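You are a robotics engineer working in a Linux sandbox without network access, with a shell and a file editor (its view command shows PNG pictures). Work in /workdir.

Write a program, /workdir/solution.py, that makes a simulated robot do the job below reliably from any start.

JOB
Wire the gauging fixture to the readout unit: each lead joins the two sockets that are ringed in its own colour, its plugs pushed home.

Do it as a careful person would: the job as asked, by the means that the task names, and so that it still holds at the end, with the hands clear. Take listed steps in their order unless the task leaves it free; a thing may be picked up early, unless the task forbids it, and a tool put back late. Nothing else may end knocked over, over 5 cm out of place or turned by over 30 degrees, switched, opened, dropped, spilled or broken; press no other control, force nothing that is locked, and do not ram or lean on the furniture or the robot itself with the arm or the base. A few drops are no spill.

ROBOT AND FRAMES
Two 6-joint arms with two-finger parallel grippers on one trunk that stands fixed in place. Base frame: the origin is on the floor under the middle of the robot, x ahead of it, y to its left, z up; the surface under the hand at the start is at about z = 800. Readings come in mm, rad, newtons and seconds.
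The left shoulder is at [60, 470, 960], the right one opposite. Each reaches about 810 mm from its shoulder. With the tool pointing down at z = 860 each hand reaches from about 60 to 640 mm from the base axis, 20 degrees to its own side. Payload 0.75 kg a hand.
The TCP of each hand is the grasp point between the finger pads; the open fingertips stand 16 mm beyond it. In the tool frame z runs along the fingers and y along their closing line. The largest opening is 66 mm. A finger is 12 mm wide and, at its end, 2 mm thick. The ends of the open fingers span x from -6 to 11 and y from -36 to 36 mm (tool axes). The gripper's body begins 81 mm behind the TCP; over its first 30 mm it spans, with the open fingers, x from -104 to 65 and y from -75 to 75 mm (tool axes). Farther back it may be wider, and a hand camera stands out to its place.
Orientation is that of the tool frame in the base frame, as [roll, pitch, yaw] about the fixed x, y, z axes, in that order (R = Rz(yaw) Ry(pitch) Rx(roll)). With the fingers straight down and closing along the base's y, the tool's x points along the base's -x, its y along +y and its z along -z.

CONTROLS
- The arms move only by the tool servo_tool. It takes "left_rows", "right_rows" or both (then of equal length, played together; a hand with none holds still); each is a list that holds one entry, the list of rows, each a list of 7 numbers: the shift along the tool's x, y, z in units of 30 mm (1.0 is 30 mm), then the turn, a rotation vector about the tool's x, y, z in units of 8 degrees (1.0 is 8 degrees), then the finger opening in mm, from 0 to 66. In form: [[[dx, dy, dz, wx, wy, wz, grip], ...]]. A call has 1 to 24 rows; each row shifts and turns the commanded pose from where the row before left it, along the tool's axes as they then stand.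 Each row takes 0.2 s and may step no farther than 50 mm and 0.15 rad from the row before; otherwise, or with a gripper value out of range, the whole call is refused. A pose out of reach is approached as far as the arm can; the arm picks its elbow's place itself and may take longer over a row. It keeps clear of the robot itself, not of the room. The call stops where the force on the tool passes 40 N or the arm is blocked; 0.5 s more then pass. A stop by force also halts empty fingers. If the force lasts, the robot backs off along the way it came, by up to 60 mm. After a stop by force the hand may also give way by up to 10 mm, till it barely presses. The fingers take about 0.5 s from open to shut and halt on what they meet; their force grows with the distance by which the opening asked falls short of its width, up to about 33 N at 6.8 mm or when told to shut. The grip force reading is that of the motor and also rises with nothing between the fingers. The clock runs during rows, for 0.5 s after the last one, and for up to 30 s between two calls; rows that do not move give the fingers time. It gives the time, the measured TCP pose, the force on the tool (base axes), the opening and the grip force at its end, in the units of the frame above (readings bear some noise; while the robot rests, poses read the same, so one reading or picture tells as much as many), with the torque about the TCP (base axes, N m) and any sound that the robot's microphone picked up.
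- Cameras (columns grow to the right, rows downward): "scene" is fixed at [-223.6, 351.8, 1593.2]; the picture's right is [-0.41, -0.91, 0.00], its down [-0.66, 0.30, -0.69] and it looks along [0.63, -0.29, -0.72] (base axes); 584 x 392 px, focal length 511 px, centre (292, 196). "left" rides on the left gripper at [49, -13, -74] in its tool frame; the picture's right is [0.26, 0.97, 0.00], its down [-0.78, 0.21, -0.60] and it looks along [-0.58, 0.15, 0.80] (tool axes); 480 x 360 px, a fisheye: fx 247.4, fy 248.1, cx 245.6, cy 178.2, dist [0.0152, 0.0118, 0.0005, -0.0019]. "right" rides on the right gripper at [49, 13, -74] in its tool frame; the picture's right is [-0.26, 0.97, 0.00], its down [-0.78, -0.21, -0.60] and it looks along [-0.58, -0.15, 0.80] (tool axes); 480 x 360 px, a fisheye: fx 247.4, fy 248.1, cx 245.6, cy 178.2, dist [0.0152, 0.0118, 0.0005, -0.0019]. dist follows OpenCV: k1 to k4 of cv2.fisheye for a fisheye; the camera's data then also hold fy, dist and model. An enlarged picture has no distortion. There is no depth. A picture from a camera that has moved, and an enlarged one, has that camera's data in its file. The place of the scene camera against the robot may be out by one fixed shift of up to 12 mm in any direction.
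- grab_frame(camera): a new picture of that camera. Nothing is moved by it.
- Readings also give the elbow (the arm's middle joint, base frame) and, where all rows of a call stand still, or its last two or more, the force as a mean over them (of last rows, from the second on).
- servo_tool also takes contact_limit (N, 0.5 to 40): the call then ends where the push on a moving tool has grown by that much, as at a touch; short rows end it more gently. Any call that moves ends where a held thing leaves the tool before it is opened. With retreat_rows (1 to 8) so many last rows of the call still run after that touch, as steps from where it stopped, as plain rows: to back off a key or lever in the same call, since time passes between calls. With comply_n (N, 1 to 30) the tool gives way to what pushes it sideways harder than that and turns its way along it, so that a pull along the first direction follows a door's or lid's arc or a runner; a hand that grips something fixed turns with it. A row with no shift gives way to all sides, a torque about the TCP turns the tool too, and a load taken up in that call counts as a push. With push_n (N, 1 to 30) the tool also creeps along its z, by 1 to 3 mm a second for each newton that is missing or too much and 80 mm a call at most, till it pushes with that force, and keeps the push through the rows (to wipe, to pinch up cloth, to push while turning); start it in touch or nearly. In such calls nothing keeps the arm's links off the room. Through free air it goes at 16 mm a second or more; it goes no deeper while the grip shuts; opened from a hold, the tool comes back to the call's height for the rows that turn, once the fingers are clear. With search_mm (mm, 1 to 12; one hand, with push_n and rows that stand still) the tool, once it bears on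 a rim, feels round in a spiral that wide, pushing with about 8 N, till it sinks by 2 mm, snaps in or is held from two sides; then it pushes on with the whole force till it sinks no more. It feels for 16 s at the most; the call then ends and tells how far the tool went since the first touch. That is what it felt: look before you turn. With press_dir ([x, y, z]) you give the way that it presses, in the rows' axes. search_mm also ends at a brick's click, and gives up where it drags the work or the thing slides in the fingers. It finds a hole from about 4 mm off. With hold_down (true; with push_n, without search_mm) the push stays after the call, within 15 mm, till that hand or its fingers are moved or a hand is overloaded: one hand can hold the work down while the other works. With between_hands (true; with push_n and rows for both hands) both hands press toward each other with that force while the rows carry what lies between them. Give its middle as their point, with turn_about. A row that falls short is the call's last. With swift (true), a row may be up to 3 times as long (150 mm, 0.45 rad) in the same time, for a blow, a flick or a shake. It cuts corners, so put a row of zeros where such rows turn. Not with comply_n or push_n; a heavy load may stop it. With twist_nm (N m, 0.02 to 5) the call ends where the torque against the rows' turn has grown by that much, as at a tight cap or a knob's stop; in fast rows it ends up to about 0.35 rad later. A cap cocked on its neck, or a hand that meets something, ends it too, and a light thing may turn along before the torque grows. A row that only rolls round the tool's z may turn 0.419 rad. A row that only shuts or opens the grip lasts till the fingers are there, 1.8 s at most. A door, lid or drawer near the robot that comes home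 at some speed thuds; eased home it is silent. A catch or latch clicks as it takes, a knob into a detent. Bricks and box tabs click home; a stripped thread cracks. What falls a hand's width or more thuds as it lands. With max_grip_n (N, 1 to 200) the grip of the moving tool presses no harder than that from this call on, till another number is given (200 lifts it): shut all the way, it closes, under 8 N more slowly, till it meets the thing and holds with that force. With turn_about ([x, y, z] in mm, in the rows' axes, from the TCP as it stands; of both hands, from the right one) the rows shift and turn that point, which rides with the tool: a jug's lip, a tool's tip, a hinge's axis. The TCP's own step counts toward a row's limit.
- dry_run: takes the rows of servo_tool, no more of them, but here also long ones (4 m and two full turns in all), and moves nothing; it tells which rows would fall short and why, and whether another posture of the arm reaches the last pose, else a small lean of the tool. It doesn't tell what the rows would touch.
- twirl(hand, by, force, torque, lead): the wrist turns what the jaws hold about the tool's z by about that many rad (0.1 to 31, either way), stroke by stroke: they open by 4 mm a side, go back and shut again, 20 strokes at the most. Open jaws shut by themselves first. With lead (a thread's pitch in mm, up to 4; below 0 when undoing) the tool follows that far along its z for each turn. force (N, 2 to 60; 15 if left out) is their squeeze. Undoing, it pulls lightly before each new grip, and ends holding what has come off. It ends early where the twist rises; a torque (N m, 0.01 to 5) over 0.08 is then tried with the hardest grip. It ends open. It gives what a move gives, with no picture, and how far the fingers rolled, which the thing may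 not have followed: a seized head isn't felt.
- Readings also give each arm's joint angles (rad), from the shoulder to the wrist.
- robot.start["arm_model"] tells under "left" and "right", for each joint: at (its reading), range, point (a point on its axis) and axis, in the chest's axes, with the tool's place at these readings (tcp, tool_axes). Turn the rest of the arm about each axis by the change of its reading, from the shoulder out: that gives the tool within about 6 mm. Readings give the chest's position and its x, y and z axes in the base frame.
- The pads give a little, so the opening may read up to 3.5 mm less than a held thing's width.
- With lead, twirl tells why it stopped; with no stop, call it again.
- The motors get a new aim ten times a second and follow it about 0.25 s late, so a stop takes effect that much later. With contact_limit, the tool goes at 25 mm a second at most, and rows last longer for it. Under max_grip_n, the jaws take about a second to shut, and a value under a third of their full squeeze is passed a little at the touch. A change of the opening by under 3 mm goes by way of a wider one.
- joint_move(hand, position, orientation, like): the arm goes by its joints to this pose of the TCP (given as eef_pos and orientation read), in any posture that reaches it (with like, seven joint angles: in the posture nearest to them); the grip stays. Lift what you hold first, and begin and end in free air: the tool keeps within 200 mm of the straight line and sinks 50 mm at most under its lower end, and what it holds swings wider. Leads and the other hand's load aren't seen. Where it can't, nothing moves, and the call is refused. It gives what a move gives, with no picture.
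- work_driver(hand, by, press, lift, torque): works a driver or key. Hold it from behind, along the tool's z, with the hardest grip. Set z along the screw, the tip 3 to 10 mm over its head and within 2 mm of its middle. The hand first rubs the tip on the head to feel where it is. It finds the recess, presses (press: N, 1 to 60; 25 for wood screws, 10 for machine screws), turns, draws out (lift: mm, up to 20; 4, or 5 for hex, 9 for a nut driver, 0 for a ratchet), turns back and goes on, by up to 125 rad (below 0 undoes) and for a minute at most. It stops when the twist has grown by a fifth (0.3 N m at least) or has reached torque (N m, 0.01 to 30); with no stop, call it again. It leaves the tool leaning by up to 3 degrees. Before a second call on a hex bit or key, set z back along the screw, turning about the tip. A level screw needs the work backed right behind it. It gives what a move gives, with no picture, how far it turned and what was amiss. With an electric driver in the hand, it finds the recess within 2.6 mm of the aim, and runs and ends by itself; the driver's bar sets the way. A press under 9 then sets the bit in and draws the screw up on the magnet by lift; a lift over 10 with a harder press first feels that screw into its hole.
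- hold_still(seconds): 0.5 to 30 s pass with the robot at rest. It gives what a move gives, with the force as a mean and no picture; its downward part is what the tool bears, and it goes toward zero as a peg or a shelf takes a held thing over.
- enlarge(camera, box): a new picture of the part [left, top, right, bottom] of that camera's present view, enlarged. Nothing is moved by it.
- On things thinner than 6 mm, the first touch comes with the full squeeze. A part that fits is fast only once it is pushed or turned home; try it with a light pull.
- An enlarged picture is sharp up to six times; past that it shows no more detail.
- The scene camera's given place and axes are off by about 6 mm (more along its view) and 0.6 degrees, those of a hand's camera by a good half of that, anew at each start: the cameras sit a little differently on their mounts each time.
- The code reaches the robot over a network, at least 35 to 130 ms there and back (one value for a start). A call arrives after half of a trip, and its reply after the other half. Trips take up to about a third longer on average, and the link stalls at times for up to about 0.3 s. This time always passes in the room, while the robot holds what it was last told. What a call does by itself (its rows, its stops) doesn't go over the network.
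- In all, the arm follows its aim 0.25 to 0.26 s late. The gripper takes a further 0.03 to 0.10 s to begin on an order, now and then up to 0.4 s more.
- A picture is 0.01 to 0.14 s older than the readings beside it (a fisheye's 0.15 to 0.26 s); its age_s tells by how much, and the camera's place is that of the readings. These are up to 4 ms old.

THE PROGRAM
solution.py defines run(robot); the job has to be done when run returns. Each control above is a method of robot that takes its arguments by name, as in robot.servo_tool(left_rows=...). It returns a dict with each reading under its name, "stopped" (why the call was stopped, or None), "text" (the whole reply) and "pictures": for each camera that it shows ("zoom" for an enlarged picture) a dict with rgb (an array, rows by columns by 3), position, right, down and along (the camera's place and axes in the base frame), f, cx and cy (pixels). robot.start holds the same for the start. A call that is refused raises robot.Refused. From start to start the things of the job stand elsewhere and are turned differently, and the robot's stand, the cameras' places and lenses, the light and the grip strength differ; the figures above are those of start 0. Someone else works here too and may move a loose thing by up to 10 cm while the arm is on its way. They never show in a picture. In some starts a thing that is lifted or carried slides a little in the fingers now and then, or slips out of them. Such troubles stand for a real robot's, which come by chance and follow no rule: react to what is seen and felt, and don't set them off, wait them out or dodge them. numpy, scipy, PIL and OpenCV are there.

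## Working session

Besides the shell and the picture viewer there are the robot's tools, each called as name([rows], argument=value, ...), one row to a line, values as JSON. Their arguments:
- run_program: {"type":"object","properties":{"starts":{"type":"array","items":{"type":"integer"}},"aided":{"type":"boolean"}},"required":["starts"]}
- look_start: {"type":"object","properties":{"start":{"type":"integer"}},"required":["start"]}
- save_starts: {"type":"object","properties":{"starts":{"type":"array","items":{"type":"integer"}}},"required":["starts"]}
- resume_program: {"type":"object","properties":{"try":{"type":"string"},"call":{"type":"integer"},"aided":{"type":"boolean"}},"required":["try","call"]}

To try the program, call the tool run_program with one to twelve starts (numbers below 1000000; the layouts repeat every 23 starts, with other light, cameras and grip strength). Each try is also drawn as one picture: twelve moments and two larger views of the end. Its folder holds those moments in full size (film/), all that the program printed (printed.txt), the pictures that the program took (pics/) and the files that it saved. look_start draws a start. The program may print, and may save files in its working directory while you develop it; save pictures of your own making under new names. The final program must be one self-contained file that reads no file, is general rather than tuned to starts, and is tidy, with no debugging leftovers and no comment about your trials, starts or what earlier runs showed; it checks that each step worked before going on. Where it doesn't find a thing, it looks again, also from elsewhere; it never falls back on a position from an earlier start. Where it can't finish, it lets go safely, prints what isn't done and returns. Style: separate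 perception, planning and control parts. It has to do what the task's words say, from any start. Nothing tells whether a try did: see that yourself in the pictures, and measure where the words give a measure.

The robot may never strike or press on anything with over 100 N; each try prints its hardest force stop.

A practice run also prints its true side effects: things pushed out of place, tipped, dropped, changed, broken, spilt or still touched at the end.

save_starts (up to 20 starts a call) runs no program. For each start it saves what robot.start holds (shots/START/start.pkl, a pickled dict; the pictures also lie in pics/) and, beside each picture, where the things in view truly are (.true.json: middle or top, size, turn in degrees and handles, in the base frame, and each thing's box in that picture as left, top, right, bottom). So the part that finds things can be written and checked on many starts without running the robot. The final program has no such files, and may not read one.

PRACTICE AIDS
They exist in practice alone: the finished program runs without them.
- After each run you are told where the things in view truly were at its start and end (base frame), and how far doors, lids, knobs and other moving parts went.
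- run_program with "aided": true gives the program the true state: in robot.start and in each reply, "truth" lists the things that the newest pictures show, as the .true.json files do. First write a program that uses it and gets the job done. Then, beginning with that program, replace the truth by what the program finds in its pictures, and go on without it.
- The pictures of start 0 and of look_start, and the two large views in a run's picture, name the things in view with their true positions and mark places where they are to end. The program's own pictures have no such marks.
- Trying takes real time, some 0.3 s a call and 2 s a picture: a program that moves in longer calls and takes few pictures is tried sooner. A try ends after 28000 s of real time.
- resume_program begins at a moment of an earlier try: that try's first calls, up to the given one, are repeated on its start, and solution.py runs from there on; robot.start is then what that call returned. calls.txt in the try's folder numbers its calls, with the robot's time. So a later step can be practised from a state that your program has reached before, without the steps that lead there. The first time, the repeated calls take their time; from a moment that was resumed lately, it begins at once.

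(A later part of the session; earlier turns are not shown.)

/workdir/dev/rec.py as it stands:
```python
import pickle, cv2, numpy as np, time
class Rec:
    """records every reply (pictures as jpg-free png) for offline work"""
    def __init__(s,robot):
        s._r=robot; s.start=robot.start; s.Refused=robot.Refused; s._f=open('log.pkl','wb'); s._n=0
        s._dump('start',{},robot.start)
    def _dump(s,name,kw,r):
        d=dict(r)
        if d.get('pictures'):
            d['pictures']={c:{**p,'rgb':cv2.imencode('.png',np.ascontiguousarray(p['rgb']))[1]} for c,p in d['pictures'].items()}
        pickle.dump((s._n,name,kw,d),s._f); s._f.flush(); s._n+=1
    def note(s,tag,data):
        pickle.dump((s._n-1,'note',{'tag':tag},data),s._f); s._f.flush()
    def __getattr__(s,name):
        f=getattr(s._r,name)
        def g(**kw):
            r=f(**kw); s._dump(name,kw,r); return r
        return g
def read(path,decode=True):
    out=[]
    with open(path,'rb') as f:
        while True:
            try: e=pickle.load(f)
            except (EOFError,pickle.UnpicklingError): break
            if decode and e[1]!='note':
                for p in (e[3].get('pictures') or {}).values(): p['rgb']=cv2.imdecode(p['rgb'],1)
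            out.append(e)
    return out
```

```bash
cd /workdir; cat src/40_planning.py src/50_control.py
```

```text
# ======================================================================================
# Planning
# ======================================================================================

OWN_HAND = {"fixture": "left", "readout": "right"}
HOVER, SEATED, STEEP = 45.0, 3.0, np.radians(88)
MAX_OPENING, RELEASE = 66.0, 22.0
INSPECTION_VIEWS = {"readout": ((0, 72), (25, 55), (-25, 55)), "fixture": ((0, 35), (-30, 35), (30, 35))}


def between(start, goal, step, turn_step):
    """Evenly spaced poses on the straight way to a goal, which is the last of them."""
    shift, turn = goal[:3, 3] - start[:3, 3], rotvec(goal[:3, :3] @ start[:3, :3].T)
    count = max(1, int(np.ceil(max(norm(shift) / step, norm(turn) / turn_step))))
    return [frame(rot(turn * share) @ start[:3, :3], start[:3, 3] + shift * share)
            for share in np.arange(1, count + 1) / count]


def subdivide(chain, start, goal, step, turn_step):
    """Joint angles on the way to a goal, such that the tool's steps stay within the limits."""
    count = 1
    while True:
        path = np.linspace(start, goal, count + 1)
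        poses = [chain.pose(q) for q in path]
        steps = [inverse(a) @ b for a, b in zip(poses, poses[1:])]
        excess = max(max(norm(s[:3, 3]) / step, norm(rotvec(s[:3, :3])) / turn_step) for s in steps)
        if excess <= 1:
            return path[1:]
        count = int(np.ceil(count * excess))


def distance_to(points, boxes):
    """The least distance of points from boxes, below zero inside of one."""
    least = np.inf
    for local, low, high in boxes:
        outside = np.abs(apply(local, points) - (low + high) / 2) - (high - low) / 2
        least = min(least, (norm(np.maximum(outside, 0)) + np.minimum(outside.max(1), 0)).min())
    return least


def hand_axes(axis, up, lean):
    """The tool's axes for holding a plug from the side `up`, leaning back over its cable."""
    up = unit(up - (up @ axis) * axis)
    x, z = axis * np.cos(lean) + up * np.sin(lean), axis * np.sin(lean) - up * np.cos(lean)
    return np.array([x, np.cross(z, x), z]).T


def grasp_pose(plug, lean, roll, opening, table_z):
    """The tool's pose with the fingertips beside the plug's barrel, just over the table."""
    axis = unit(plug.axis * [1, 1, 0])
    axes = hand_axes(axis, rot(axis * roll) @ UP, lean)
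    tips = np.concatenate([finger_corners(opening, side)[0] for side in (-1, 1)]) @ axes.T
    up = rot(axis * roll) @ UP
    position = plug.at(GRIP_AT) - tips.mean(0) - 3.0 * up
    return frame(axes, position + up * max(table_z + 1.0 - (position + tips)[:, 2].min(), 0) / up[2])


def plugging_pose(held, inward, socket, up, gap):
    """The tool's pose that has the held plug's face `gap` before the socket, the hand toward `up`."""
    axes = hand_axes(inward, up, 0) @ hand_axes(held.axis, -UP, 0).T
    return frame(axes, socket - gap * inward - axes @ held.face)


def stand_off(held):
    """The gap before a socket at which the camera sees its ring well."""
    return max(30.0, 46 + (CAMERA_PLACE - held.face) @ held.axis)


def viewing_pose(target, heading, elevation, distance, roll):
    """The tool's pose that has the camera look at a target from that side, past the fingertips."""
    back = level(heading) * np.cos(elevation) + UP * np.sin(elevation)
    top = rot(back * roll) @ np.cross(back, level(heading + np.pi / 2))
    axes = hand_axes(top, back, VIEW_ANGLE)
    return frame(axes, target + distance * back - axes @ CAMERA_PLACE)


@dataclass
class Grasp:
    hand: str
    pose: np.ndarray
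    opening: float

    @property
    def hover(self):
        """The pose from which the camera sees the whole plug, beyond the fingertips."""
        return self.pose @ frame(np.eye(3), [-13, 0, -58])


class Planner:
    """Chooses postures and routes that are in easy reach and keep the hand clear of things."""

    LOW = np.array([-0.6, -1.2, 0.5, -2.8, 0.3, -2.85])
    HIGH = np.array([1.9, 1.1, 2.8, 2.8, 1.95, 2.85])
    PARKED = np.array([-0.1, -0.3, 1.8, 0.0, 1.6, 0.0])

    def __init__(self, calibration):
        self.calibration = calibration
        self.plugged = set()

    def boxes(self):
        """The obstacles: for each the transform into its frame and its two corners."""
        for kind in self.calibration.first_seen:
            device = self.calibration.device(kind)
            local = inverse(frame(rot(UP * device.yaw), device.middle))
            for low, high in DEVICE_BOXES[kind]:
                yield local, np.array(low), np.array(high)
            for colour in device.colours:
                if (kind, colour) in self.plugged:
                    ends = apply(local, [device.socket(colour), device.socket(colour) - 55 * device.inward])
                    yield local, ends.min(0) - PLUG_RADIUS, ends.max(0) + PLUG_RADIUS

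    def arches(self):
        """Boxes like the obstacles', round the space that the cables of seated plugs arch through."""
        for kind, colour in self.plugged:
            readout = self.calibration.device("readout")
            foot = readout.socket(colour) - 90 * readout.inward + 25 * UP
            if kind == "readout":
                yield np.eye(4), foot - [30, 45, 200], foot + [50, 45, 0]
            else:
                line = np.linspace(self.calibration.device(kind).socket(colour) + 70 * UP, foot, 5)
                for ends in zip(line, line[1:]):
                    yield np.eye(4), np.min(ends, 0) - [30, 0, 200], np.max(ends, 0) + [20, 0, 0]

    def clearance(self, poses, opening, cables=False):
        """The least distance between the hand and the obstacles, with or without the cables."""
        points = np.concatenate([apply(pose, hand_points(opening)) for pose in poses])
        return distance_to(points, [*self.boxes(), *(self.arches() if cables else ())])

    def room(self, poses, opening):
        """The least distance between the hand and anything that it should not brush in passing."""
        return min(self.clearance(poses, opening, cables=True), self.height(poses, opening))

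    def height(self, poses, opening):
        """The least height of the hand over the table."""
        return min(apply(pose, hand_points(opening))[:, 2].min() for pose in poses) - self.calibration.table_z

    def posture(self, hand, pose):
        """The joint angles for a pose, or None where they leave the comfortable range."""
        joints = self.calibration.posture(hand, pose)
        return joints if joints is not None and np.all((joints > self.LOW) & (joints < self.HIGH)) else None

    def route(self, hand, start, goal, opening, margin):
        """Joint angles that lead up as far as needed, across and down to the goal's angles."""
        calibration = self.calibration
        ends = [calibration.tool_pose(hand, q) for q in (start, goal)]
        low, high = calibration.chains[hand].range + [[0.12], [-0.12]]
        for height in min(end[2, 3] for end in ends) + np.arange(0, 260, 20):
            tops = [shifted(end, UP * max(height - end[2, 3], 0)) for end in ends]
            rise, fall = (np.clip(calibration.path_through(hand, q, between(end, top, 30, 1)), low, high)
                          for q, end, top in zip((start, goal), ends, tops))
            count = int(max(norm(tops[1] - tops[0])[:3].max() / 30, np.abs(fall[-1] - rise[-1]).max() / 0.12)) + 1
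            across = np.linspace(rise[-1], fall[-1], count + 1)
            poses = [calibration.tool_pose(hand, q) for q in across]
            if self.room(poses, opening) >= margin:
                break
        return [*rise[:-1], *across, *fall[-2::-1], goal]

    def calibration_views(self, hand, start, device, count):
        """Postures that show the device's rings with the wrist turned in many ways."""
        elevations = (35, 50) if device.kind == "readout" else (50, 70, 85)
        headings = np.arange(140, 221, 20) if device.kind == "readout" else np.arange(0, 360, 30)
        views = []
        for heading, elevation, roll in np.radians(grid(headings, elevations, np.arange(0, 360, 30))):
            pose = viewing_pose(device.middle, heading + device.yaw, elevation, 210, roll)
            if abs(pose[:3, 1] @ device.row) > 0.6 and self.height([pose], 66) > 60:
                joints = self.posture(hand, pose)
                if joints is not None and self.clearance([pose], 66) > 45:
                    views.append(joints)
        chosen = [start]
        while views and len(chosen) <= count:
            spread = norm((np.array(views)[:, None] - chosen) * [2, 2, 2, 1, 2, 0.7]).min(1)
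            chosen.append(views.pop(spread.argmax()))
        tour = [chosen.pop(0)]
        while chosen:
            tour.append(chosen.pop(np.abs(np.array(chosen) - tour[-1]).max(1).argmin()))
        return tour[1:]

    def view(self, hand, target, headings, elevation, distance):
        """The first posture that looks at a target from one of the headings with room to spare."""
        for lift, heading, roll in itertools.product((0, 25, 50, 75, 100), headings, (0, np.pi)):
            pose = viewing_pose(target, heading, elevation, distance + lift, roll)
            if self.room([pose], MAX_OPENING) > 15:
                joints = self.posture(hand, pose)
                if joints is not None:
                    return joints
        return None

    def grasps(self, hand, plug, usual, best_lean=28):
        """The ways to pick up a lying plug, the most suitable first."""
        ways = grid([30, 22, 14, 6, 38, -10], [0, 6, -6, 12, -12, 18, -18], sorted({usual, min(usual, 18.0)}))
        costs = np.abs(ways[:, 0] - best_lean) / 10 + (ways[:, 1] / 8) ** 2 + (usual - ways[:, 2]) / 4
        for lean, roll, opening in ways[np.argsort(costs, kind="stable")]:
            pose = grasp_pose(plug, np.radians(lean), np.radians(roll), opening, self.calibration.table_z)
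            grasp = Grasp(hand, pose, opening)
            poses = [pose, grasp.hover, shifted(pose, HOVER * UP)]
            if self.clearance(poses, opening) > 3 and all(self.posture(hand, p) is not None for p in poses):
                yield grasp

    def plugging_side(self, hand, held, kind):
        """The best side of the socket for the hand to be on, or None if none will do."""
        if not self.calibration.has_sighted(hand, kind):
            return None
        device = self.calibration.device(kind)
        if kind == "readout":
            turns = np.radians([0, 15, -15, 30, -30])
            sides = [rot(device.inward * turn) @ UP for turn in turns]
        else:
            turns = np.radians(np.arange(0, 180, 12))
            sides = level(device.yaw + np.sign(self.calibration.chains[hand].shoulder[1]) * (np.pi / 2 + turns))
            turns = turns - np.radians(24)
        best, least = None, np.inf
        for turn, side in zip(turns, sides):
            poses = [plugging_pose(held, device.inward, device.socket(held.colour), side, gap)
                     for gap in (0, stand_off(held))]
            clearance = min(self.clearance(poses[:1], RELEASE), self.height(poses[:1], RELEASE))
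            postures = [self.posture(hand, pose) for pose in poses] if clearance > 3 else [None]
            if all(joints is not None for joints in postures):
                wrist = postures[0][3:5]
                cost = abs(turn) + 4 * max(0.6 - wrist[1], 0) + max(abs(wrist[0]) - 1.6, 0) + max(8 - clearance, 0) / 8
                if cost < least:
                    best, least = side, cost
        return best

    def grasp_for(self, plug, kind, others, usual):
        """The best grasp on a lying plug, if any, and whether it can go straight into the device."""
        fallback, opening = None, self.opening_for(plug, others, usual)
        for hand in sorted(HANDS, key=lambda hand: hand != OWN_HAND[kind]):
            for grasp in itertools.islice(self.grasps(hand, plug, opening), 5):
                if self.plugging_side(hand, plug.moved(inverse(grasp.pose)), kind) is not None:
                    return grasp, True
                fallback = fallback or grasp
        return fallback, False

    def socketed_grasp(self, plug, kind):
        """A grasp on a plug that stands in a socket, and the plug in the tool frame."""
        model = Plug(plug.colour, np.array([0, 0, TABLE_Z + PLUG_RADIUS]), level(0))
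        for lean, hand in itertools.product((30, 14), sorted(HANDS, key=lambda hand: hand != OWN_HAND[kind])):
            held = model.moved(inverse(grasp_pose(model, np.radians(lean), 0, RELEASE, TABLE_Z)))
            side = self.plugging_side(hand, held, kind)
            if side is not None:
                return Grasp(hand, plugging_pose(held, plug.axis, plug.face, side, 0), RELEASE), held
        return None, None

    def haul(self, place, way, kind, other_end, length):
        """A grasp on a cable, and the postures that hoist its loose end and lay it along the bench.

        `way` leads on to the loose end. At least `length` of cable lies between the grasp and the
        lead's other end; the hand stays that near to it, so that it never pulls on that end.
        """
        lane, along = self.home_of_plugs("readout")
        distance = (self.home_of_plugs(kind)[0] - other_end) @ along
        along, aside = along * np.sign(distance), (other_end - lane) @ np.cross(UP, along)
        rise = min(LEAD_LENGTH - length + 60, 0.8 * length, 240.0)
        reach = np.sqrt(max(length ** 2 - rise ** 2 - aside ** 2, 0))
        top = lane + along * ((other_end - lane) @ along + min(reach, abs(distance)))
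        stops = [top + rise * UP, top - 0.25 * rise * along + 15 * UP]
        turn = rot(UP * np.clip(np.arctan2(np.cross(way, along)[2], way @ along), -1.5, 1.5))
        for hand, axis in itertools.product(HANDS, (way, -way)):
            grasp = next(self.grasps(hand, Plug("", place - GRIP_AT * axis, axis), 21.0, best_lean=6), None)
            poses = [frame(turn, stop) @ shifted(grasp.pose, -place) for stop in stops] if grasp else []
            postures = [self.posture(hand, pose) for pose in poses]
            if poses and all(joints is not None for joints in postures) and self.clearance(poses, RELEASE) > 5:
                return grasp, postures
        return None

    def view_down(self, place):
        """A hand and its posture that look down on a place, the nearer hand first."""
        for hand in sorted(HANDS, key=lambda hand: norm(self.calibration.chains[hand].shoulder - place)):
            joints = self.view(hand, place, np.radians([90, -90, 180]), STEEP, 170)
            if joints is not None:
                return hand, joints
        return None, None

    def home_of_plugs(self, kind):
        """Where, and pointing which way, a plug lies handy for the device."""
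        device = self.calibration.device(kind)
        outward = device.row * (1 if kind == "fixture" else -1)
        place = device.middle + 100 * outward - (120 if kind == "fixture" else 85) * level(device.yaw)
        return np.r_[place[:2], self.calibration.table_z + PLUG_RADIUS], outward
< truncated lines 280-307 >
....arange(-30, 0, 4))
        gaps = [norm(own[:, None] - other.at(np.arange(-30, 4, 4))).min() for other in others]
        return float(np.clip(round(min([gap for gap in gaps if gap > 8], default=99) - 2), 16, usual))

    def resting_poses(self, hand, start, held, kind, others):
        """Poses of the tool that lay a held plug down where it is easy to take up for the device."""
        home, outward = self.home_of_plugs(kind)
        places = grid([0, -50, 50, *range(-100, -400, -50)], [0, -25, 25], np.radians([0, 45, -45, 90, -90]))
        for (cables, margin), (along, ahead, turn) in itertools.product(((True, 15), (False, 15)), places):
            plug = Plug(held.colour, home + along * outward + [ahead, 0, 0], rot(turn * UP) @ outward)
            pose = plugging_pose(held, plug.axis, plug.face, UP, 0)
            pose = shifted(pose, UP * max(2 - self.height([pose], RELEASE), 2))
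            if any(norm(other.face - plug.face) < 30 for other in others):
                continue
            joints = self.posture(hand, pose) if self.clearance([pose], RELEASE, cables) > margin else None
            if joints is not None and abs(joints[5] - start[5]) < 2.5 and self.grasp_for(plug, kind, others, 21.0)[1]:
                yield pose


# ======================================================================================
# Control
# ======================================================================================

class Setback(Exception):
    """A step did not work."""


class Arm:
    """Moves one soft arm accurately and takes pictures with its camera.

    A joint comes to rest short of its command: it sags under weight and sticks by friction.
    Each command therefore leads by the expected lag, and by the spring of any force to exert.
    """

    ROW_SHIFT, ROW_TURN, ROW_COUNT = 30.0, np.radians(8), 24
    STIFFNESS = np.array([105, 215, 200, 48, 80, 10]) * 1e3
    FRICTION = np.array([3.5, 4.5, 7.5, 2.5, 1.5, 4.0]) * 1e-3
    FRICTION_PER_SAG = np.array([0, 0.46, 0, 0, 0, 0])
    ELBOW_WEIGHT, WRIST_WEIGHT, HAND_WEIGHT = 6.0, 2.8, 3.3
    FINE_JOINTS = ([3, 4], [2, 3, 4], [0, 3, 4], [0, 2, 3, 4], [0, 1, 2, 3, 4, 5])

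    def __init__(self, rig, hand):
        self.rig, self.hand, self.chain = rig, hand, rig.calibration.chains[hand]
        self.opening, self.taken_from = min(self.width, MAX_OPENING), None
        self.bias, self.spring = np.zeros(6), np.zeros(6)
        self.command, self.command_known = self.joints + self.lag(self.joints, 0), False

    @property
    def width(self):
        return self.rig.reply[self.hand + "_width"]

    @property
    def joints(self):
        rough = np.array(self.rig.reply[self.hand + "_joint angles"])[Chain.JOINTS]
        return self.chain.solve(read_pose(self.rig.reply, self.hand), rough)[0]

    @property
    def pose(self):
        return self.rig.calibration.tool_pose(self.hand, self.joints)

    def lag(self, joints, ways):
        """How far the command must lead joints that arrive going these ways (-1, 0 or 1)."""
        pose, axes, points = self.chain.links(joints)
        weights = ((self.ELBOW_WEIGHT, points[2], 2), (self.WRIST_WEIGHT, points[4], 3),
                   (self.HAND_WEIGHT, pose[:3, 3], 5))
        sag = sum(weight * np.cross(axes, place - points)[:, 2] * (np.arange(6) < bearers)
                  for weight, place, bearers in weights) / self.STIFFNESS
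        return sag + self.bias + ways * (self.FRICTION + self.FRICTION_PER_SAG * np.abs(sag))

    def play(self, commands, step=45.0, rest=2, **options):
        """Commands a series of joint angles; tells why it was stopped, if it was."""
        path = [self.command]
        for command in commands:
            path += list(subdivide(self.chain, path[-1], command, step, 0.14))
        path += [path[-1]] * rest
        poses = [self.chain.pose(q) for q in path]
        steps = [inverse(a) @ b for a, b in zip(poses, poses[1:])]
        rows = [[*(s[:3, 3] / self.ROW_SHIFT), *(rotvec(s[:3, :3]) / self.ROW_TURN), self.opening]
                for s in steps]
        for first in range(0, len(rows), self.ROW_COUNT):
            part = np.array(rows[first:first + self.ROW_COUNT])
            stopped = self.rig.call("servo_tool", **{self.hand + "_rows": [part.tolist()]}, **options)
            if stopped:
                self.command, self.command_known = self.joints + self.lag(self.joints, 0), False
                self.spring = np.zeros(6)
                return stopped
            self.command = path[first + len(part)]
        return None

    def follow(self, path, step=45.0, force=None, **options):
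        """Follows a path of joint angles, freely or exerting a force on what the tool touches."""
        before = last = self.joints
        lead, ways, commands = self.command - self.spring - before, np.zeros(6), []
        self.spring = np.zeros(6)
        if force is not None:
            self.spring = self.chain.jacobian(path[-1])[1][:3].T @ force / self.STIFFNESS
        for joints in path:
            moves = np.abs(joints - last) > 1e-3
            ways, last = np.where(moves, np.sign(joints - last), ways), np.where(moves, joints, last)
            commands.append(joints + np.where(ways, self.lag(joints, ways), lead) + self.spring)
        stopped = self.play(commands, step, **options)
        if not stopped and force is None:
            trust = np.clip(np.abs(path[-1] - before) / 0.01, 0, 1) * 0.5
            self.bias = np.clip(self.bias + trust * np.clip(path[-1] - self.joints, -0.012, 0.012), -0.04, 0.04)
        return stopped

    def through(self, poses, step=25.0, **options):
        return self.follow(self.rig.calibration.path_through(self.hand, self.joints, poses), step, **options)

    def glide(self, goal, step=25.0, **options):
        """Goes along a straight line."""
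        return self.through(between(self.pose, goal, 20.0, 0.1), step, **options)

    def anchor(self):
        """Makes the robot's command the same as the one reckoned with here, in free air."""
        if not self.command_known:
            pose = self.chain.pose(self.command)
            self.command_known = not self.rig.call(
                "joint_move", hand=self.hand, position=pose[:3, 3].tolist(),
                orientation=Rotation.from_matrix(pose[:3, :3]).as_euler("xyz").tolist(),
                like=np.insert(self.command, 2, 0).tolist())

    def travel(self, goal, opening=None, step=45.0, margin=25.0):
        """Goes round the obstacles to the given joint angles."""
        if goal is None:
            raise Setback("a place is out of reach")
        self.opening = self.opening if opening is None else opening
        room = max(self.opening, round(self.width))
        stopped = self.follow(self.rig.planner.route(self.hand, self.joints, goal, room, margin), step)
        if stopped:
            raise Setback(f"a move was stopped: {stopped}")
        self.command_known &= norm(self.chain.pose(goal)[:3, 3] - self.chain.pose(self.joints)[:3, 3]) < 8
        self.anchor()

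    def settle(self, goal, point, weights, tolerance=1.0, tries=4, force=None):
        """Brings a point of the tool to its goal, with the joints that stick least.

        `weights` is a matrix that scales the point's error by how much each direction matters.
        """
        for attempt in range(tries + 1):
            pose, jacobian = self.pose, self.chain.jacobian(self.joints)[1]
            error = np.r_[weights @ (apply(goal, point) - apply(pose, point)),
                          20 * rotvec(goal[:3, :3] @ pose[:3, :3].T)]
            if norm(error) <= tolerance or attempt == tries:
                return norm(error)
            lever = np.cross(jacobian[3:].T, pose[:3, :3] @ point).T
            slopes = np.vstack([weights @ (jacobian[:3] + lever), 20 * jacobian[3:]])
            for free in self.FINE_JOINTS:
                change = np.zeros(6)
                change[free] = np.linalg.lstsq(slopes[:, free], error, rcond=None)[0]
                if norm(slopes @ change - error) < 0.7 * tolerance:
                    break
            if self.follow([self.joints + change], force=force, rest=1):
                return np.inf

    def grip(self, opening):
        self.opening = float(opening)
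        return self.play([], rest=3)

    def look(self, at=None, radius=None):
        """The camera's whole view, or an enlarged one of the surroundings of a point."""
        calibration = self.rig.calibration
        if at is None:
            reply = self.rig.robot.grab_frame(camera=self.hand)
        else:
            lens = Picture(self.rig.robot.start["pictures"][self.hand],
                           calibration.camera_pose(self.hand, self.joints))
            reply = self.rig.robot.enlarge(camera=self.hand, box=lens.box_around(at, radius))
        shot = next(iter(reply["pictures"].values()))
        tool = stated_pose(shot) @ inverse(calibration.stated_mounts[self.hand])
        joints = self.chain.solve(tool, self.joints)[0]
        picture = Picture(shot, calibration.camera_pose(self.hand, joints), self.hand, joints)
        picture.hide_fingers(calibration.tool_pose(self.hand, joints), self.width)
        return picture

    def close_on(self, grasp):
        """Brings the open fingers to a grasp and shuts them on the plug there."""
        self.opening = grasp.opening
        stopped = self.glide(grasp.pose, rest=1)
        if stopped or self.settle(grasp.pose, FINGERTIP, np.diag([0.4, 0.4, 1]), tries=2) > 3:
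            raise Setback("the fingers did not get beside the plug")
        self.grip(0)
        self.taken_from = grasp.pose
        if not self.holds_plug:
            raise Setback(f"the fingers closed to {self.width:.1f} mm, which is not a plug")

    def take(self, grasp, plug):
        """Goes down from over a plug, grips and lifts it; gives the plug in the tool frame."""
        self.opening = grasp.opening
        if self.glide(shifted(grasp.pose, 12 * UP), rest=1):
            raise Setback("something is in the way of the fingers")
        self.close_on(grasp)
        held = plug.moved(inverse(self.pose))
        if self.glide(shifted(self.pose, HOVER * UP - 25 * plug.axis), rest=0) or not self.holds_plug:
            raise Setback("the plug slipped out as it was lifted")
        return held

    def pinch(self, grasp):
        """Sets the fingertips on the table at both sides of a cable and shuts them."""
        self.travel(self.rig.planner.posture(self.hand, shifted(grasp.pose, HOVER * UP)), grasp.opening)
        if self.glide(grasp.pose, rest=1) or self.glide(shifted(grasp.pose, -UP), force=-1.5 * UP, rest=1):
            raise Setback("something is in the way of the fingers")
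        self.grip(0)
        if not 0.5 < self.width < 4 * CABLE_RADIUS:
            raise Setback(f"the fingers closed to {self.width:.1f} mm, which is not a cable")

    @property
    def holds_plug(self):
        return self.opening == 0 and 9.5 < self.width < 2 * PLUG_RADIUS + 0.3

    def let_go(self, back=40.0):
        """Opens the fingers and draws them back along their length."""
        if self.opening < RELEASE and self.width < RELEASE - 3:
            self.grip(RELEASE)
        way = unit(UP * 0.3 - self.pose[:3, 2])
        self.glide(shifted(self.pose, back * way), rest=0)


class Insertion:
    """Brings a held plug's pin into a socket by touch, and pushes the plug home."""

    FEEL_FORCE, PUSH_FORCES, PULL_FORCE = 7.0, (11.0, 15.0, 19.0, 23.0), 2.0

    def __init__(self, arm, held, socket, inward, side):
        self.arm, self.held, self.socket, self.inward, self.side = arm, held, socket, inward, side

    def pose(self, gap):
        return plugging_pose(self.held, self.inward, self.socket, self.side, gap)

    @property
    def gap(self):
        return (self.socket - apply(self.arm.pose, self.held.face)) @ self.inward

    def enter(self):
        """Sets the pin on the socket and feels round in small circles till it sinks in."""
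        arm, pin, force = self.arm, self.held.at(PIN_LENGTH), self.FEEL_FORCE * self.inward
        sideways = np.eye(3) - np.outer(self.inward, self.inward)
        if arm.glide(self.pose(PIN_LENGTH + 3.5)) or self.gap > PIN_LENGTH + 10:
            return False
        arm.settle(self.pose(PIN_LENGTH + 2.5), pin, 0.3 * np.eye(3) + 0.7 * sideways, tries=2)
        touching, aim = self.pose(PIN_LENGTH), np.zeros(3)
        stopped = arm.glide(touching, 4, force=force, rest=1)
        for radius in (0, 2.0, 3.2):
            if stopped or self.gap < PIN_LENGTH - 1.6:
                break
            aim += 0.5 * sideways @ (apply(touching, pin) - apply(arm.pose, pin))
            turns = np.arange(9 if radius else 0) * np.pi / 4
            circle = [aim + radius * rot(turn * self.inward) @ self.side for turn in turns]
            stopped = arm.through([shifted(touching, shift) for shift in circle + [aim]], force=force, rest=1)
        return not stopped and self.gap < PIN_LENGTH - 1.0

    def push(self):
        """Pushes ever harder till the plug snaps home; tells whether it did."""
        arm = self.arm
        for force in self.PUSH_FORCES:
            if arm.rig.heard("snap"):
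                break
            goal = shifted(arm.pose, self.inward * max(self.gap, 0))
            if arm.glide(goal, 4, force=force * self.inward, rest=1) or self.gap > PIN_LENGTH - 2:
                break
        return arm.rig.heard("snap")

    def withstands_pull(self):
        before = self.gap
        self.arm.glide(self.arm.pose, force=-self.PULL_FORCE * self.inward, rest=1)
        return self.gap < before + 2.5 and not self.arm.rig.heard("pop")

    def withdraw(self):
        self.arm.glide(shifted(self.arm.pose, -12 * self.inward), 6, force=np.zeros(3), rest=0)


class Rig:
    """The robot with its latest readings, its calibration, its planner and its arms."""

    def __init__(self, robot):
        self.robot, self.reply, self.sounds = robot, robot.start, ""
        self.calibration = Calibration(robot.start)
        self.planner = Planner(self.calibration)
        self.arms = {hand: Arm(self, hand) for hand in HANDS}

    def call(self, control, **arguments):
        """Uses one of the robot's controls; tells why it was stopped or refused, if it was."""
        try:
            self.reply = getattr(self.robot, control)(**arguments)
        except self.robot.Refused as refusal:
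            return f"refused ({refusal})"
        self.sounds += str(self.reply.get("heard", ""))
        return self.reply["stopped"] or ("out of reach" if "out of reach" in self.reply["text"] else None)

    def heard(self, sound):
        return sound in self.sounds

    def park(self, hand):
        arm = self.arms[hand]
        if np.abs(arm.joints - Planner.PARKED).max() > 0.15:
            arm.travel(Planner.PARKED, margin=60)

    def arm(self, hand):
        """One arm, with the other out of its way."""
        self.park(other_of(HANDS, hand))
        return self.arms[hand]
```

```bash
cd /workdir; cat src/60_job.py | head -330
```

```text
# ======================================================================================
# The job
# ======================================================================================

class Job:
    """Surveys the bench, connects the eight plugs and inspects them."""

    def __init__(self, robot):
        self.rig = Rig(robot)
        self.calibration, self.planner = self.rig.calibration, self.rig.planner
        self.plugged = self.planner.plugged
        self.lying, self.overviews, self.unseated = [], [], {}

    # ------------------------------------------------------------ finding things

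    def tour(self, arm, kind, count):
        """Pictures of a device from many sides."""
        pictures = []
        for joints in self.planner.calibration_views(arm.hand, arm.joints, self.calibration.device(kind), count):
            arm.travel(joints, MAX_OPENING, margin=45)
            pictures.append(arm.look())
        return pictures

    def survey(self, kind):
        """Finds a device and calibrates its hand on it."""
        hand = OWN_HAND[kind]
        arm, side = self.rig.arm(hand), np.sign(self.calibration.chains[hand].shoulder[1])
        for x, y in itertools.product((460, 530, 390), (140, 20, 270, -110)):
            target = np.array([x, side * y, TABLE_Z + SOCKET_HEIGHT[kind]])
            joints = self.planner.view(hand, target, [np.pi], np.radians(50), 260)
            if joints is None:
                continue
            arm.travel(joints, MAX_OPENING, margin=70)
            picture = arm.look()
            device = find_device(picture, kind, self.calibration.table_z)
            if device is None:
                continue
            self.calibration.add_device(device)
            pictures = [picture, *self.tour(arm, kind, 7)]
            self.calibration.add_fingers(pictures, arm.width)
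            if self.calibration.learn(pictures, kind, needed=5):
                return
        raise Setback(f"the {kind} was not found")

    def cross_check(self, kind):
        """Has the other hand sight a device too, so that both arms agree on where things are."""
        pictures = self.tour(self.rig.arm(other_of(HANDS, OWN_HAND[kind])), kind, 4)
        if len(pictures) > 1:
            self.calibration.learn(pictures, kind, needed=2)

    def note_plugs(self, picture):
        """Remembers the loose plugs that a picture shows, and gives them."""
        found = [plug for plug in find_lying_plugs(picture, self.calibration.table_z)
                 if self.planner.is_loose(plug, picture.eye)]
        self.lying = found + [old for old in self.lying if not any(
            new.colour == old.colour and norm(new.face - old.face) < 200 for new in found)]
        return found

    def forget(self, plug):
        self.lying = [other for other in self.lying if other is not plug]

    def remembered(self, kind, colour):
        """The likeliest remembered plug for a socket: the nearer end, while both are loose."""
        home = self.planner.home_of_plugs(kind)[0]
        plugs = [plug for plug in self.lying if plug.colour == colour]
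        if len(plugs) < 2 and all(colour != plugged for _, plugged in self.plugged):
            plugs = [plug for plug in plugs if norm(plug.face - home) < 0.6 * LEAD_LENGTH]
        return min(plugs, key=lambda plug: norm(plug.face - home), default=None)

    def look_down(self, hand, joints):
        """Takes an overview of the bench from a posture, and notes the plugs in it."""
        if hand is not None:
            arm = self.rig.arm(hand)
            arm.travel(joints, MAX_OPENING, margin=20)
            self.overviews.append(arm.look())
            self.note_plugs(self.overviews[-1])

    def search(self, kind, colour):
        """Gives plugs that may be the one for a socket, looking over the bench as needed."""
        views, hints, self.overviews = self.planner.search_views(kind), 6, []
        while hints:
            plug = self.remembered(kind, colour)
            if plug is not None:
                hints -= 1
                yield plug
                self.forget(plug)
            elif view := next(views, None):
                self.look_down(*view)
            else:
                return

    def close_in(self, plug, kind, usual):
        """Hovers over a plug till it is seen to lie still there; gives it and its grasp, if any."""
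        grasp = self.planner.grasp_for(plug, kind, self.lying, usual)[0]
        for _ in range(4):
            if grasp is None:
                hand, joints = self.planner.view_down(plug.at(GRIP_AT))
            else:
                hand, joints = grasp.hand, self.planner.posture(grasp.hand, grasp.hover)
            if hand is None:
                return plug, None
            arm = self.rig.arm(hand)
            arm.travel(joints, grasp.opening if grasp else MAX_OPENING)
            self.forget(plug)
            found = [new for new in self.note_plugs(arm.look(plug.at(GRIP_AT), 55)) if new.colour == plug.colour]
            found = found or [new for new in self.note_plugs(arm.look()) if new.colour == plug.colour]
            if not found:
                break
            before, plug = plug, min(found, key=lambda new: norm(new.face - plug.face))
            hovered, grasp = grasp, self.planner.grasp_for(plug, kind, self.lying, usual)[0]
            still = norm(plug.face - before.face) < 12 and angle_between(plug.axis, before.axis) < 0.2
            if still and (grasp is None or hovered and grasp.hand == hand):
                return plug, grasp
        return None, None

    # ------------------------------------------------------------ connecting

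    def pick(self, kind, colour, opening):
        """Finds and lifts the plug for a socket; gives the arm and the plug in its tool frame.

        A plug that is out of sight or out of the fingers' reach is hauled in by its cable first.
        """
        for haul in (True, False):
            plug, grasp = None, None
            for hint in self.search(kind, colour):
                plug, grasp = self.close_in(hint, kind, opening)
                if plug is not None:
                    break
            if grasp is not None:
                arm = self.rig.arms[grasp.hand]
                held = arm.take(grasp, plug)
                self.forget(plug)
                return arm, held
            if haul:
                self.haul_in(kind, colour, plug)
        raise Setback("no plug was seen that the fingers can reach")

    def pull_out(self, kind, colour):
        """Takes the plug that stands loose in a socket, if there is one; gives what `pick` does."""
        plug = self.unseated.pop((kind, colour), None)
        if plug is None:
            return None
        grasp, held = self.planner.socketed_grasp(plug, kind)
        if grasp is None:
            raise Setback("the loose plug is out of reach")
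        arm = self.rig.arm(grasp.hand)
        arm.travel(self.planner.posture(arm.hand, grasp.pose @ frame(np.eye(3), -35 * UP)), grasp.opening)
        arm.close_on(grasp)
        arm.glide(shifted(arm.pose, -25 * plug.axis), 8)
        return arm, held

    def line_up(self, arm, held, kind):
        """Holds the plug before its socket and measures both there; gives the insertion."""
        device = self.calibration.device(kind)
        socket = device.socket(held.colour)
        for _ in range(3):
            side = self.planner.plugging_side(arm.hand, held, kind)
            if side is None:
                raise Setback("the plug cannot go in as it is held")
            goal = plugging_pose(held, device.inward, socket, side, stand_off(held))
            if norm(apply(arm.pose, held.face) - socket) < stand_off(held) + 10:
                arm.glide(goal)
            else:
                arm.travel(self.planner.posture(arm.hand, goal), step=30)
            if not arm.holds_plug:
                raise Setback("the plug slipped out")
            picture = arm.look(apply(arm.pose, held.face), 45)
            before, held = held, find_held_plug(picture, self.calibration.tool_pose(arm.hand, picture.joints), held)
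            if held.score < 0.45:
                raise Setback("the plug was not seen in the fingers")
            if angle_between(held.axis, before.axis) < 0.12:
                break
        ring = measure_ring(picture, device, socket, held.colour)
        if ring is not None and ring[1] < 0.5:
            socket = ring[0]
        return Insertion(arm, held, socket, device.inward, side)

    def plug_in(self, arm, held, kind):
        """Inserts the held plug and lets go of it once it is fast."""
        for shift in (0.0, 0.0, 2.5, -2.5):
            insertion = self.line_up(arm, held, kind)
            held = insertion.held
            insertion.socket = insertion.socket + shift * insertion.side
            self.rig.sounds = ""
            if insertion.enter() and insertion.push() and insertion.withstands_pull():
                self.plugged.add((kind, held.colour))
                arm.let_go()
                return
            insertion.withdraw()
        raise Setback("the plug did not go home")

    def put_down(self, arm, held, kind):
        """Lays a held plug on the bench, handy for the device or else where it was taken from."""
        handy = self.planner.resting_poses(arm.hand, arm.joints, held, kind, self.lying)
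        for pose in itertools.chain(handy, [shifted(arm.taken_from, 3 * UP)]):
            joints = self.planner.posture(arm.hand, shifted(pose, HOVER * UP))
            if joints is not None:
                arm.travel(joints, step=30)
                arm.glide(pose)
                self.lying.insert(0, held.moved(arm.pose))
                return

    def other_end(self, kind, colour, own):
        """Where the cable meets the lead's other plug, or else where that is likely to be."""
        other = other_of(OWN_HAND, kind)
        if (other, colour) in self.plugged:
            device = self.calibration.device(other)
            return device.socket(colour) + BOOT_END * device.inward
        plug = self.remembered(other, colour)
        return plug.at(BOOT_END) if plug and plug is not own else self.planner.home_of_plugs(other)[0]

    def plan_haul(self, pictures, kind, colour, plug, near=None):
        """The bit of cable to haul by, its grasp and the postures; best near the loose end."""
        other_end = self.other_end(kind, colour, plug)
        bits = [bit for picture in pictures for bit in find_cable(picture, self.calibration.table_z, colour)]
        if near is None and plug is None:
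            bits.sort(key=lambda bit: -norm(bit[0] - other_end))
        else:
            bits.sort(key=lambda bit: norm(bit[0] - (plug.at(BOOT_END) if near is None else near)))
        for place, way in bits[:60]:
            onward, length = place - other_end, norm(place - other_end)
            if plug is not None and norm(plug.at(BOOT_END) - place) < 120:
                onward = plug.at(BOOT_END) - place
                length = max(length, LEAD_LENGTH - 30 - 1.5 * norm(onward))
            if 100 < length < LEAD_LENGTH:
                plan = self.planner.haul(place, way * np.sign(way @ onward), kind, other_end, length)
                if plan is not None:
                    return place, *plan
        raise Setback(f"the {colour} cable was not seen within reach")

    def haul_in(self, kind, colour, plug):
        """Brings a plug into the open by its cable; `plug` is None where it was not seen."""
        if plug is not None:
            self.look_down(*self.planner.view_down(plug.at(2 * BOOT_END)))
        place, grasp, postures = self.plan_haul(self.overviews, kind, colour, plug)
        for _ in range(3):
            arm, before = self.rig.arm(grasp.hand), place
            arm.travel(self.planner.posture(arm.hand, grasp.hover), MAX_OPENING)
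            place, grasp, postures = self.plan_haul([arm.look()], kind, colour, plug, near=before)
            if grasp.hand == arm.hand and abs((place - before) @ grasp.pose[:3, 1]) < 4:
                break
        arm = self.rig.arm(grasp.hand)
        arm.pinch(grasp)
        self.forget(plug)
        for joints in postures:
            arm.travel(joints, step=18, margin=5)
        arm.let_go(back=120)
        top = self.calibration.tool_pose(arm.hand, postures[0])[:3, 3]
        self.look_down(*self.planner.view_down(np.r_[top[:2], TABLE_Z]))

    def connect(self, kind, colour):
        """Gets one plug into its socket, beginning anew after a setback."""
        for opening in (21.0, 21.0, 17.0, 25.0):
            held = None
            try:
                arm, held = self.pull_out(kind, colour) or self.pick(kind, colour, opening)
                return self.plug_in(arm, held, kind)
            except Setback as setback:
                print(f"{colour} at the {kind}: {setback}")
                self.recover(held, kind)

    def recover(self, held, kind):
        """Frees the hands after a setback."""
        for arm in self.rig.arms.values():
            if held is not None and arm.holds_plug:
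                self.attempt(self.put_down, arm, held, kind)
            if arm.opening == 0 or self.planner.height([arm.pose], RELEASE) < 20:
                arm.let_go()

    # ------------------------------------------------------------ inspecting

    def inspect(self, kind):
        """Looks at a device from up to three sides and notes the plugs that are out or loose."""
        arm, device = self.rig.arm(OWN_HAND[kind]), self.calibration.device(kind)
        target, unsure = device.middle - 15 * device.inward, set(COLOURS)
        faults = {}
        for turn, elevation in np.radians(INSPECTION_VIEWS[kind]):
            joints = self.planner.view(arm.hand, target, [device.yaw + np.pi + turn], elevation, 190)
            if joints is None or not unsure:
                continue
            arm.travel(joints, MAX_OPENING, margin=50)
            picture = arm.look(target, 85)
            for colour in sorted(unsure):
                plug = find_socketed_plug(picture, device, colour)
                gap = (device.socket(colour) - plug.face) @ device.inward
                if plug.score > 0.4 and gap < SEATED:
                    unsure.remove(colour)
                elif plug.score > 0.4:
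                    faults[colour] = Plug(colour, device.socket(colour) - gap * device.inward, device.inward)
                elif socket_is_empty(picture, device, colour):
                    faults.setdefault(colour, None)
        for colour in unsure & set(faults):
            self.plugged.discard((kind, colour))
            self.unseated[kind, colour] = faults[colour]

    # ------------------------------------------------------------ the whole

    def open_sockets(self, kinds=("readout", "fixture")):
        """The sockets still to do; each hand works toward its own side, away from its plugs."""
        sockets = []
        for kind in kinds:
            colours = self.calibration.first_seen[kind].colours if kind in self.calibration.first_seen else COLOURS
            sockets += [(kind, colour) for colour in (colours[::-1] if kind == "readout" else colours)]
        return [socket for socket in sockets if socket not in self.plugged]

    def attempt(self, step, *arguments):
        """Takes a step that the job can go on without."""
        try:
            step(*arguments)
        except Setback as setback:
            print(f"{step.__name__.replace('_', ' ')}: {setback}")

    def wire(self):
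        for arm in self.rig.arms.values():
            arm.anchor()
        for kind in OWN_HAND:
            self.survey(kind)
        for kind in OWN_HAND:
            self.attempt(self.cross_check, kind)
        for _ in range(3):
            for kind, colour in self.open_sockets():
                self.connect(kind, colour)
            for kind in OWN_HAND:
                self.attempt(self.inspect, kind)
            if not self.open_sockets():
                return

    def run(self):
        self.attempt(self.wire)
        self.recover(None, None)
```

```bash
cd /workdir; cat src/60_job.py | tail -n +331; cat dev/trace.py
```

```text
        for hand in HANDS:
            self.attempt(self.rig.park, hand)
        left = [f"{colour} at the {kind}" for kind, colour in self.open_sockets()]
        print("Not done: " + ", ".join(left) if left else "All four leads are connected.")


def run(robot):
    Job(robot).run()
import sys,time as _time; sys.path.insert(0,'/workdir/dev')
from rec import Rec
import pickle, traceback
np.set_printoptions(precision=1,suppress=True,linewidth=200)
LOG=open('my.txt','w'); STATE={}; CAP=1500; DROP=0
def say(*a):
    r=STATE.get('rec'); print('%3d'%(r._n-1 if r else 0),'%5.1f'%(STATE['job'].rig.reply['t'] if 'job' in STATE else 0),*a,file=LOG,flush=True)
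def show(v):
    if isinstance(v,Plug): return f"<{v.colour[0]} {v.face} h{np.degrees(np.arctan2(v.axis[1],v.axis[0])):.0f} p{np.degrees(np.arcsin(v.axis[2])):.0f} s{v.score:.2f}>"
    if isinstance(v,Grasp): return f"<G {v.hand[0]} o{v.opening:.0f} lean{np.degrees(np.arcsin(v.pose[2,0])):.0f} roll{np.degrees(np.arcsin(v.pose[2,1])):.0f}>"
    if isinstance(v,Device): return f"<{v.kind} {v.middle} {v.yaw:.3f}>"
    if isinstance(v,Insertion): return f"<I {show(v.held)} d{v.socket-STATE['job'].calibration.device('fixture' if v.inward[2]<-.5 else 'readout').socket(v.held.colour)} side{np.round(v.side,2).tolist()}>"
    if isinstance(v,(list,tuple)): return '['+' '.join(map(show,v))+']'
    if isinstance(v,(float,np.floating)): return '%.2f'%v
    if isinstance(v,(Arm,Picture,Job,Planner,Calibration)): return ''
    if isinstance(v,np.ndarray) and v.ndim>1: return ''
    return str(v)
def wrapf(owner,name,args=False,extra=None):
    f=globals()[name] if owner is None else getattr(owner,name)
    def g(*a,**k):
        try: r=f(*a,**k)
        except Setback as e: say(name,'SETBACK',e); raise
        if name=='pull_out' and r is None: return r
        say(name,*(show(x) for x in a[1:] if args),'->',show(r),extra(*a) if extra else '')
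        return r
    g.__name__=name
    if owner is None: globals()[name]=g
    else: setattr(owner,name,g)
def where(I):
    tip=apply(I.arm.pose,I.held.at(PIN_LENGTH))-I.socket
    return f"{np.array([tip@np.cross(I.inward,I.side),tip@I.side,I.gap])} {I.arm.rig.sounds} w{I.arm.width}"
for o,n,a,e in [(Job,'survey',1,lambda s,k:show(s.calibration.device(k))+str(np.round(s.calibration.values[OWN_HAND[k]]*np.r_[[57.3]*6,1,1,1,[57.3]*3,1,1,1,[57.3]*3],1))+show(s.calibration.table_z)),(Calibration,'learn',0,None),(Job,'cross_check',1,lambda s,k:show([s.calibration.device(k) for k in OWN_HAND])+''.join(str(np.round(s.calibration.values[h][:6]*57.3,1)) for h in HANDS)),(Calibration,'fit',0,lambda s:len(s.ring_sightings)),(Job,'note_plugs',0,None),(Job,'close_in',1,None),(Arm,'take',0,lambda s,*a:s.width),
    (Arm,'settle',0,lambda s,goal,point,*a:apply(s.pose,point)-apply(goal,point)),(None,'find_held_plug',0,None),(Job,'line_up',0,None),(Insertion,'enter',0,where),(Insertion,'push',0,where),(Insertion,'withstands_pull',0,where),(Job,'connect',1,None),(Job,'put_down',0,None),(Job,'haul_in',1,None),(Arm,'pinch',1,lambda s,*a:f'{s.width} {apply(s.pose,FINGERTIP)}'),(Job,'pull_out',0,None),(Job,'plan_haul',0,None),(Job,'inspect',1,lambda s,k:str(s.open_sockets()))]+STATE.get('more',[]):
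    wrapf(o,n,a,e)
_call=Rig.call
def call(self,control,**k):
    if self.reply['t']>CAP: raise RuntimeError('practice cap')
    if DROP and control=='servo_tool' and STATE.get('armed'):
        key=[x for x in k if x.endswith('_rows')][0]; rows=k[key][0]
        if rows[0][6]==0 and len(rows)>5:
            STATE['armed']=False; rng=STATE['rng']; cut=rng.integers(1,len(rows))
            k[key]=[rows[:cut][:18]+[[0]*6+[20]]*3+[[0]*7]*3]; _call(self,control,**k)
            say('   ! DROP at',np.array(self.reply[key[:-5]+'_eef_pos'])); return 'dropped'
    s=_call(self,control,**k)
    if s or self.reply.get('heard'): say('   !',control,s or '',self.reply.get('heard',''))
    return s
Rig.call=call
_fsp=find_socketed_plug
def find_socketed_plug(p,d,c):
    r=_fsp(p,d,c); say('   socketed',c,'gap %.1f score %.2f'%((d.socket(c)-r.face)@d.inward,r.score)); return r
_take=Arm.take
def take(self,*a):
    r=_take(self,*a); STATE['armed']=STATE['rng'].random()<DROP; return r
Arm.take=take
def run(robot):
    STATE['rng']=np.random.default_rng(int(abs(sum(robot.start['left_eef_pos'])+robot.start['pictures']['left']['rgb'].sum())))
    STATE['rec']=robot=Rec(robot); STATE['job']=job=Job(robot); t=_time.process_time()
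    try: job.run()
    except Exception: traceback.print_exc(file=LOG); print(traceback.format_exc()[-200:])
    finally:
        say('cpu',round(_time.process_time()-t)); c=job.calibration
        pickle.dump(dict(values=c.values,first={k:(d.kind,d.middle,d.yaw,d.colours) for k,d in c.first_seen.items()},plugged=job.plugged),open('cal.pkl','wb'))
```

```bash
cd /workdir; sed -n 272,312p src/40_planning.py; cat dev/build.py dev/sum.py dev/mr.py dev/ed.py dev/calls.py dev/replay.py
```

```text
        return None, None

    def home_of_plugs(self, kind):
        """Where, and pointing which way, a plug lies handy for the device."""
        device = self.calibration.device(kind)
        outward = device.row * (1 if kind == "fixture" else -1)
        place = device.middle + 100 * outward - (120 if kind == "fixture" else 85) * level(device.yaw)
        return np.r_[place[:2], self.calibration.table_z + PLUG_RADIUS], outward

    def search_views(self, kind):
        """Hands and postures that look down all along the bench, at the likeliest places first."""
        home, outward = self.home_of_plugs(kind)
        heading = np.arctan2(-outward[1], -outward[0])
        steps = grid([0], np.arange(-540, 200, 90)).tolist() + grid([120], np.arange(-470, 200, 130)).tolist()
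        steps.sort(key=lambda step: abs(step[1] + 10) + 2 * step[0])
        for hand in sorted(HANDS, key=lambda hand: hand != OWN_HAND[kind]):
            for ahead, along in list(steps):
                place = home + [ahead, 0, 0] + along * outward
                joints = self.view(hand, place, [heading, np.pi], STEEP, 170)
                if joints is not None:
                    steps.remove([ahead, along])
                    yield hand, joints

    def is_loose(self, plug, eye):
        """Tells a plug on the bench from one in a socket and from the look of a device."""
        middle = plug.at(GRIP_AT)
        for kind, colour in self.plugged:
            device = self.calibration.device(kind)
            socketed = device.socket(colour) + GRIP_AT * device.inward
            if colour == plug.colour and norm(np.cross(socketed - eye, unit(middle - eye))) < 20:
                return False
        return distance_to(np.linspace(middle, eye, 40), self.boxes()) > 0

    def opening_for(self, plug, others, usual):
        """An opening that lets the fingers pass between a plug and its neighbours."""
        own = plug.at(np.arange(-30, 0, 4))
        gaps = [norm(own[:, None] - other.at(np.arange(-30, 4, 4))).min() for other in others]
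        return float(np.clip(round(min([gap for gap in gaps if gap > 8], default=99) - 2), 16, usual))

    def resting_poses(self, hand, start, held, kind, others):
        """Poses of the tool that lay a held plug down where it is easy to take up for the device."""
import glob,sys
src=''.join(open(f).read() for f in sorted(glob.glob('/workdir/src/[0-9]*.py')))
open('/workdir/dev/lib.py','w').write(src)
if len(sys.argv)>1:
    open('/workdir/solution.py','w').write(src.rstrip()+'\n' if sys.argv[1]=='final' else src+'\n\n'+open(sys.argv[1]).read().replace('DROP=0','DROP='+(sys.argv[2:]+['0'])[0]))
import sys,glob,re,numpy as np
for d in sorted(glob.glob(f'/workdir/runs/{sys.argv[1]}*')):
    T=open(d+'/my.txt').read().splitlines(); g=lambda k:[l for l in T if k in l]
    f=lambda k,p:np.array([float(re.search(p,l).group(1)) for l in g(k) if re.search(p,l)] or [np.nan])
    gaps=f('socketed',r'gap (\S+)'); sc=f('socketed',r'score (\S+)'); ok=sc>.4
    print(d.split('/')[-1],'t',T[-1].split()[1],'fit',f(' fit ',r'-> (\S+)').max(),'held',f('find_held',r' s(\S+)>').min(),'d',max([np.abs(np.array(re.search(r' d\[(.*?)\]',l).group(1).split(),float)).max() for l in g('line_up -> ')] or [0]),
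      'snapgap',*np.percentile(f('push -> True',r'(\S+?) ?\] '),[0,100]).round(1),'insp',*(np.percentile(gaps[ok],[0,100]) if ok.any() else []),'low',sc[~ok].tolist()[:6],'looks',len(g('note_plugs')))
    for l in T:
        if 'SETBACK' in l and 'no loose' not in l or '-> False' in l or ('   !' in l and not l.rstrip().endswith('servo_tool  snap')) or 'Error' in l: print('     ',l[:170])
import sys; sys.path.insert(0,'/workdir/dev')
from replay import *
ims=[];names=[]
for a in sys.argv[1:]:
    run,ns=a.split(':'); ns=list(map(int,ns.split(','))); L,cal,Ps=load(run,lambda n:n in ns)
    for n in ns: ims.append(draw(Ps[n])); names.append(run.split('start')[1]+':'+str(n))
montage(ims,min(len(ims),3 if len(ims)<7 else 4),'/workdir/view/a.png',names,1 if len(ims)<7 else .8)
def sub(path,a,b):
    path='/workdir/src/'+path; s=open(path).read(); assert s.count(a)==1,(path,a,s.count(a)); open(path,'w').write(s.replace(a,b))
def span(path,a,b,new):
    path='/workdir/src/'+path; s=open(path).read(); i=s.index(a); j=s.index(b,i) if b else len(s); open(path,'w').write(s[:i]+new+s[j:])
import sys; sys.path.insert(0,'/workdir/dev')
from replay import *
L,cal,Ps=load(sys.argv[1],lambda n:False); h=sys.argv[4] if len(sys.argv)>4 else 'left'
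np.set_printoptions(precision=2,suppress=True)
for n,name,kw,r in L:
    if int(sys.argv[2])<=n<=int(sys.argv[3]) and name in('servo_tool','joint_move'):
        print(n,name,r['t'],np.array(r[h+'_eef_pos']),np.array(r[h+'_force']),np.array(r[h+'_joint angles']),r['stopped'], len(kw.get(h+'_rows',[[]])[0]), [l for l in r['text'].split('\n') if not l.startswith(('t:','left_','right_','chest'))])
import sys; sys.path.insert(0,'/workdir/dev')
from lib import *; from rec import read; from cal1 import pictures; from m import montage; import pickle,glob,time
np.set_printoptions(precision=1,suppress=True,linewidth=200)
def load(run,only=None):
    run=sorted(glob.glob(f'/workdir/runs/{run}*'))[0]
    L=read(run+'/log.pkl',decode=False); cal=Calibration(L[0][3]); c=pickle.load(open(run+'/cal.pkl','rb'))
    for k,v in c['first'].items(): cal.add_device(Device(*v))
    cal.values={k:np.r_[v,np.zeros(len(cal.spreads[k])-len(v))] for k,v in c["values"].items()}
    keep=[]
    for e in L:
        if e[1] in('grab_frame','enlarge'):
            if only is not None and not only(e[0]): continue
            for p in e[3]['pictures'].values(): p['rgb']=cv2.imdecode(p['rgb'],1)
        keep.append(e)
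    for p in L[0][3]['pictures'].values(): p['rgb']=cv2.imdecode(p['rgb'],1)
    return L,cal,{P.n:P for P in pictures(keep,cal)}
def draw(P,plugs=(),mask=True):
    im=P.rgb[:,:,::-1].copy()
    if mask: cv2.drawContours(im,cv2.findContours((P.clear<.5).astype(np.uint8),cv2.RETR_LIST,cv2.CHAIN_APPROX_SIMPLE)[0],-1,(255,0,255),1)
    for p in plugs:
        for q in outline_pixels(P,p,outline_marks(P.eye,p,False)): cv2.circle(im,tuple(np.rint(np.clip(q,-99,999)).astype(int)),1,(0,0,0),-1)
    return im
def show(v): return f"<{v.colour[0]} {v.face} h{np.degrees(np.arctan2(v.axis[1],v.axis[0])):.0f} p{np.degrees(np.arcsin(v.axis[2])):.0f} s{v.score:.2f}>"
if __name__=='__main__':
    ns=list(map(int,sys.argv[2:])); L,cal,Ps=load(sys.argv[1],lambda n:n in ns)
    montage([draw(Ps[n]) for n in ns],min(len(ns),3 if len(ns)<7 else 4),'/workdir/view/a.png',ns,1 if len(ns)<7 else .8)
```

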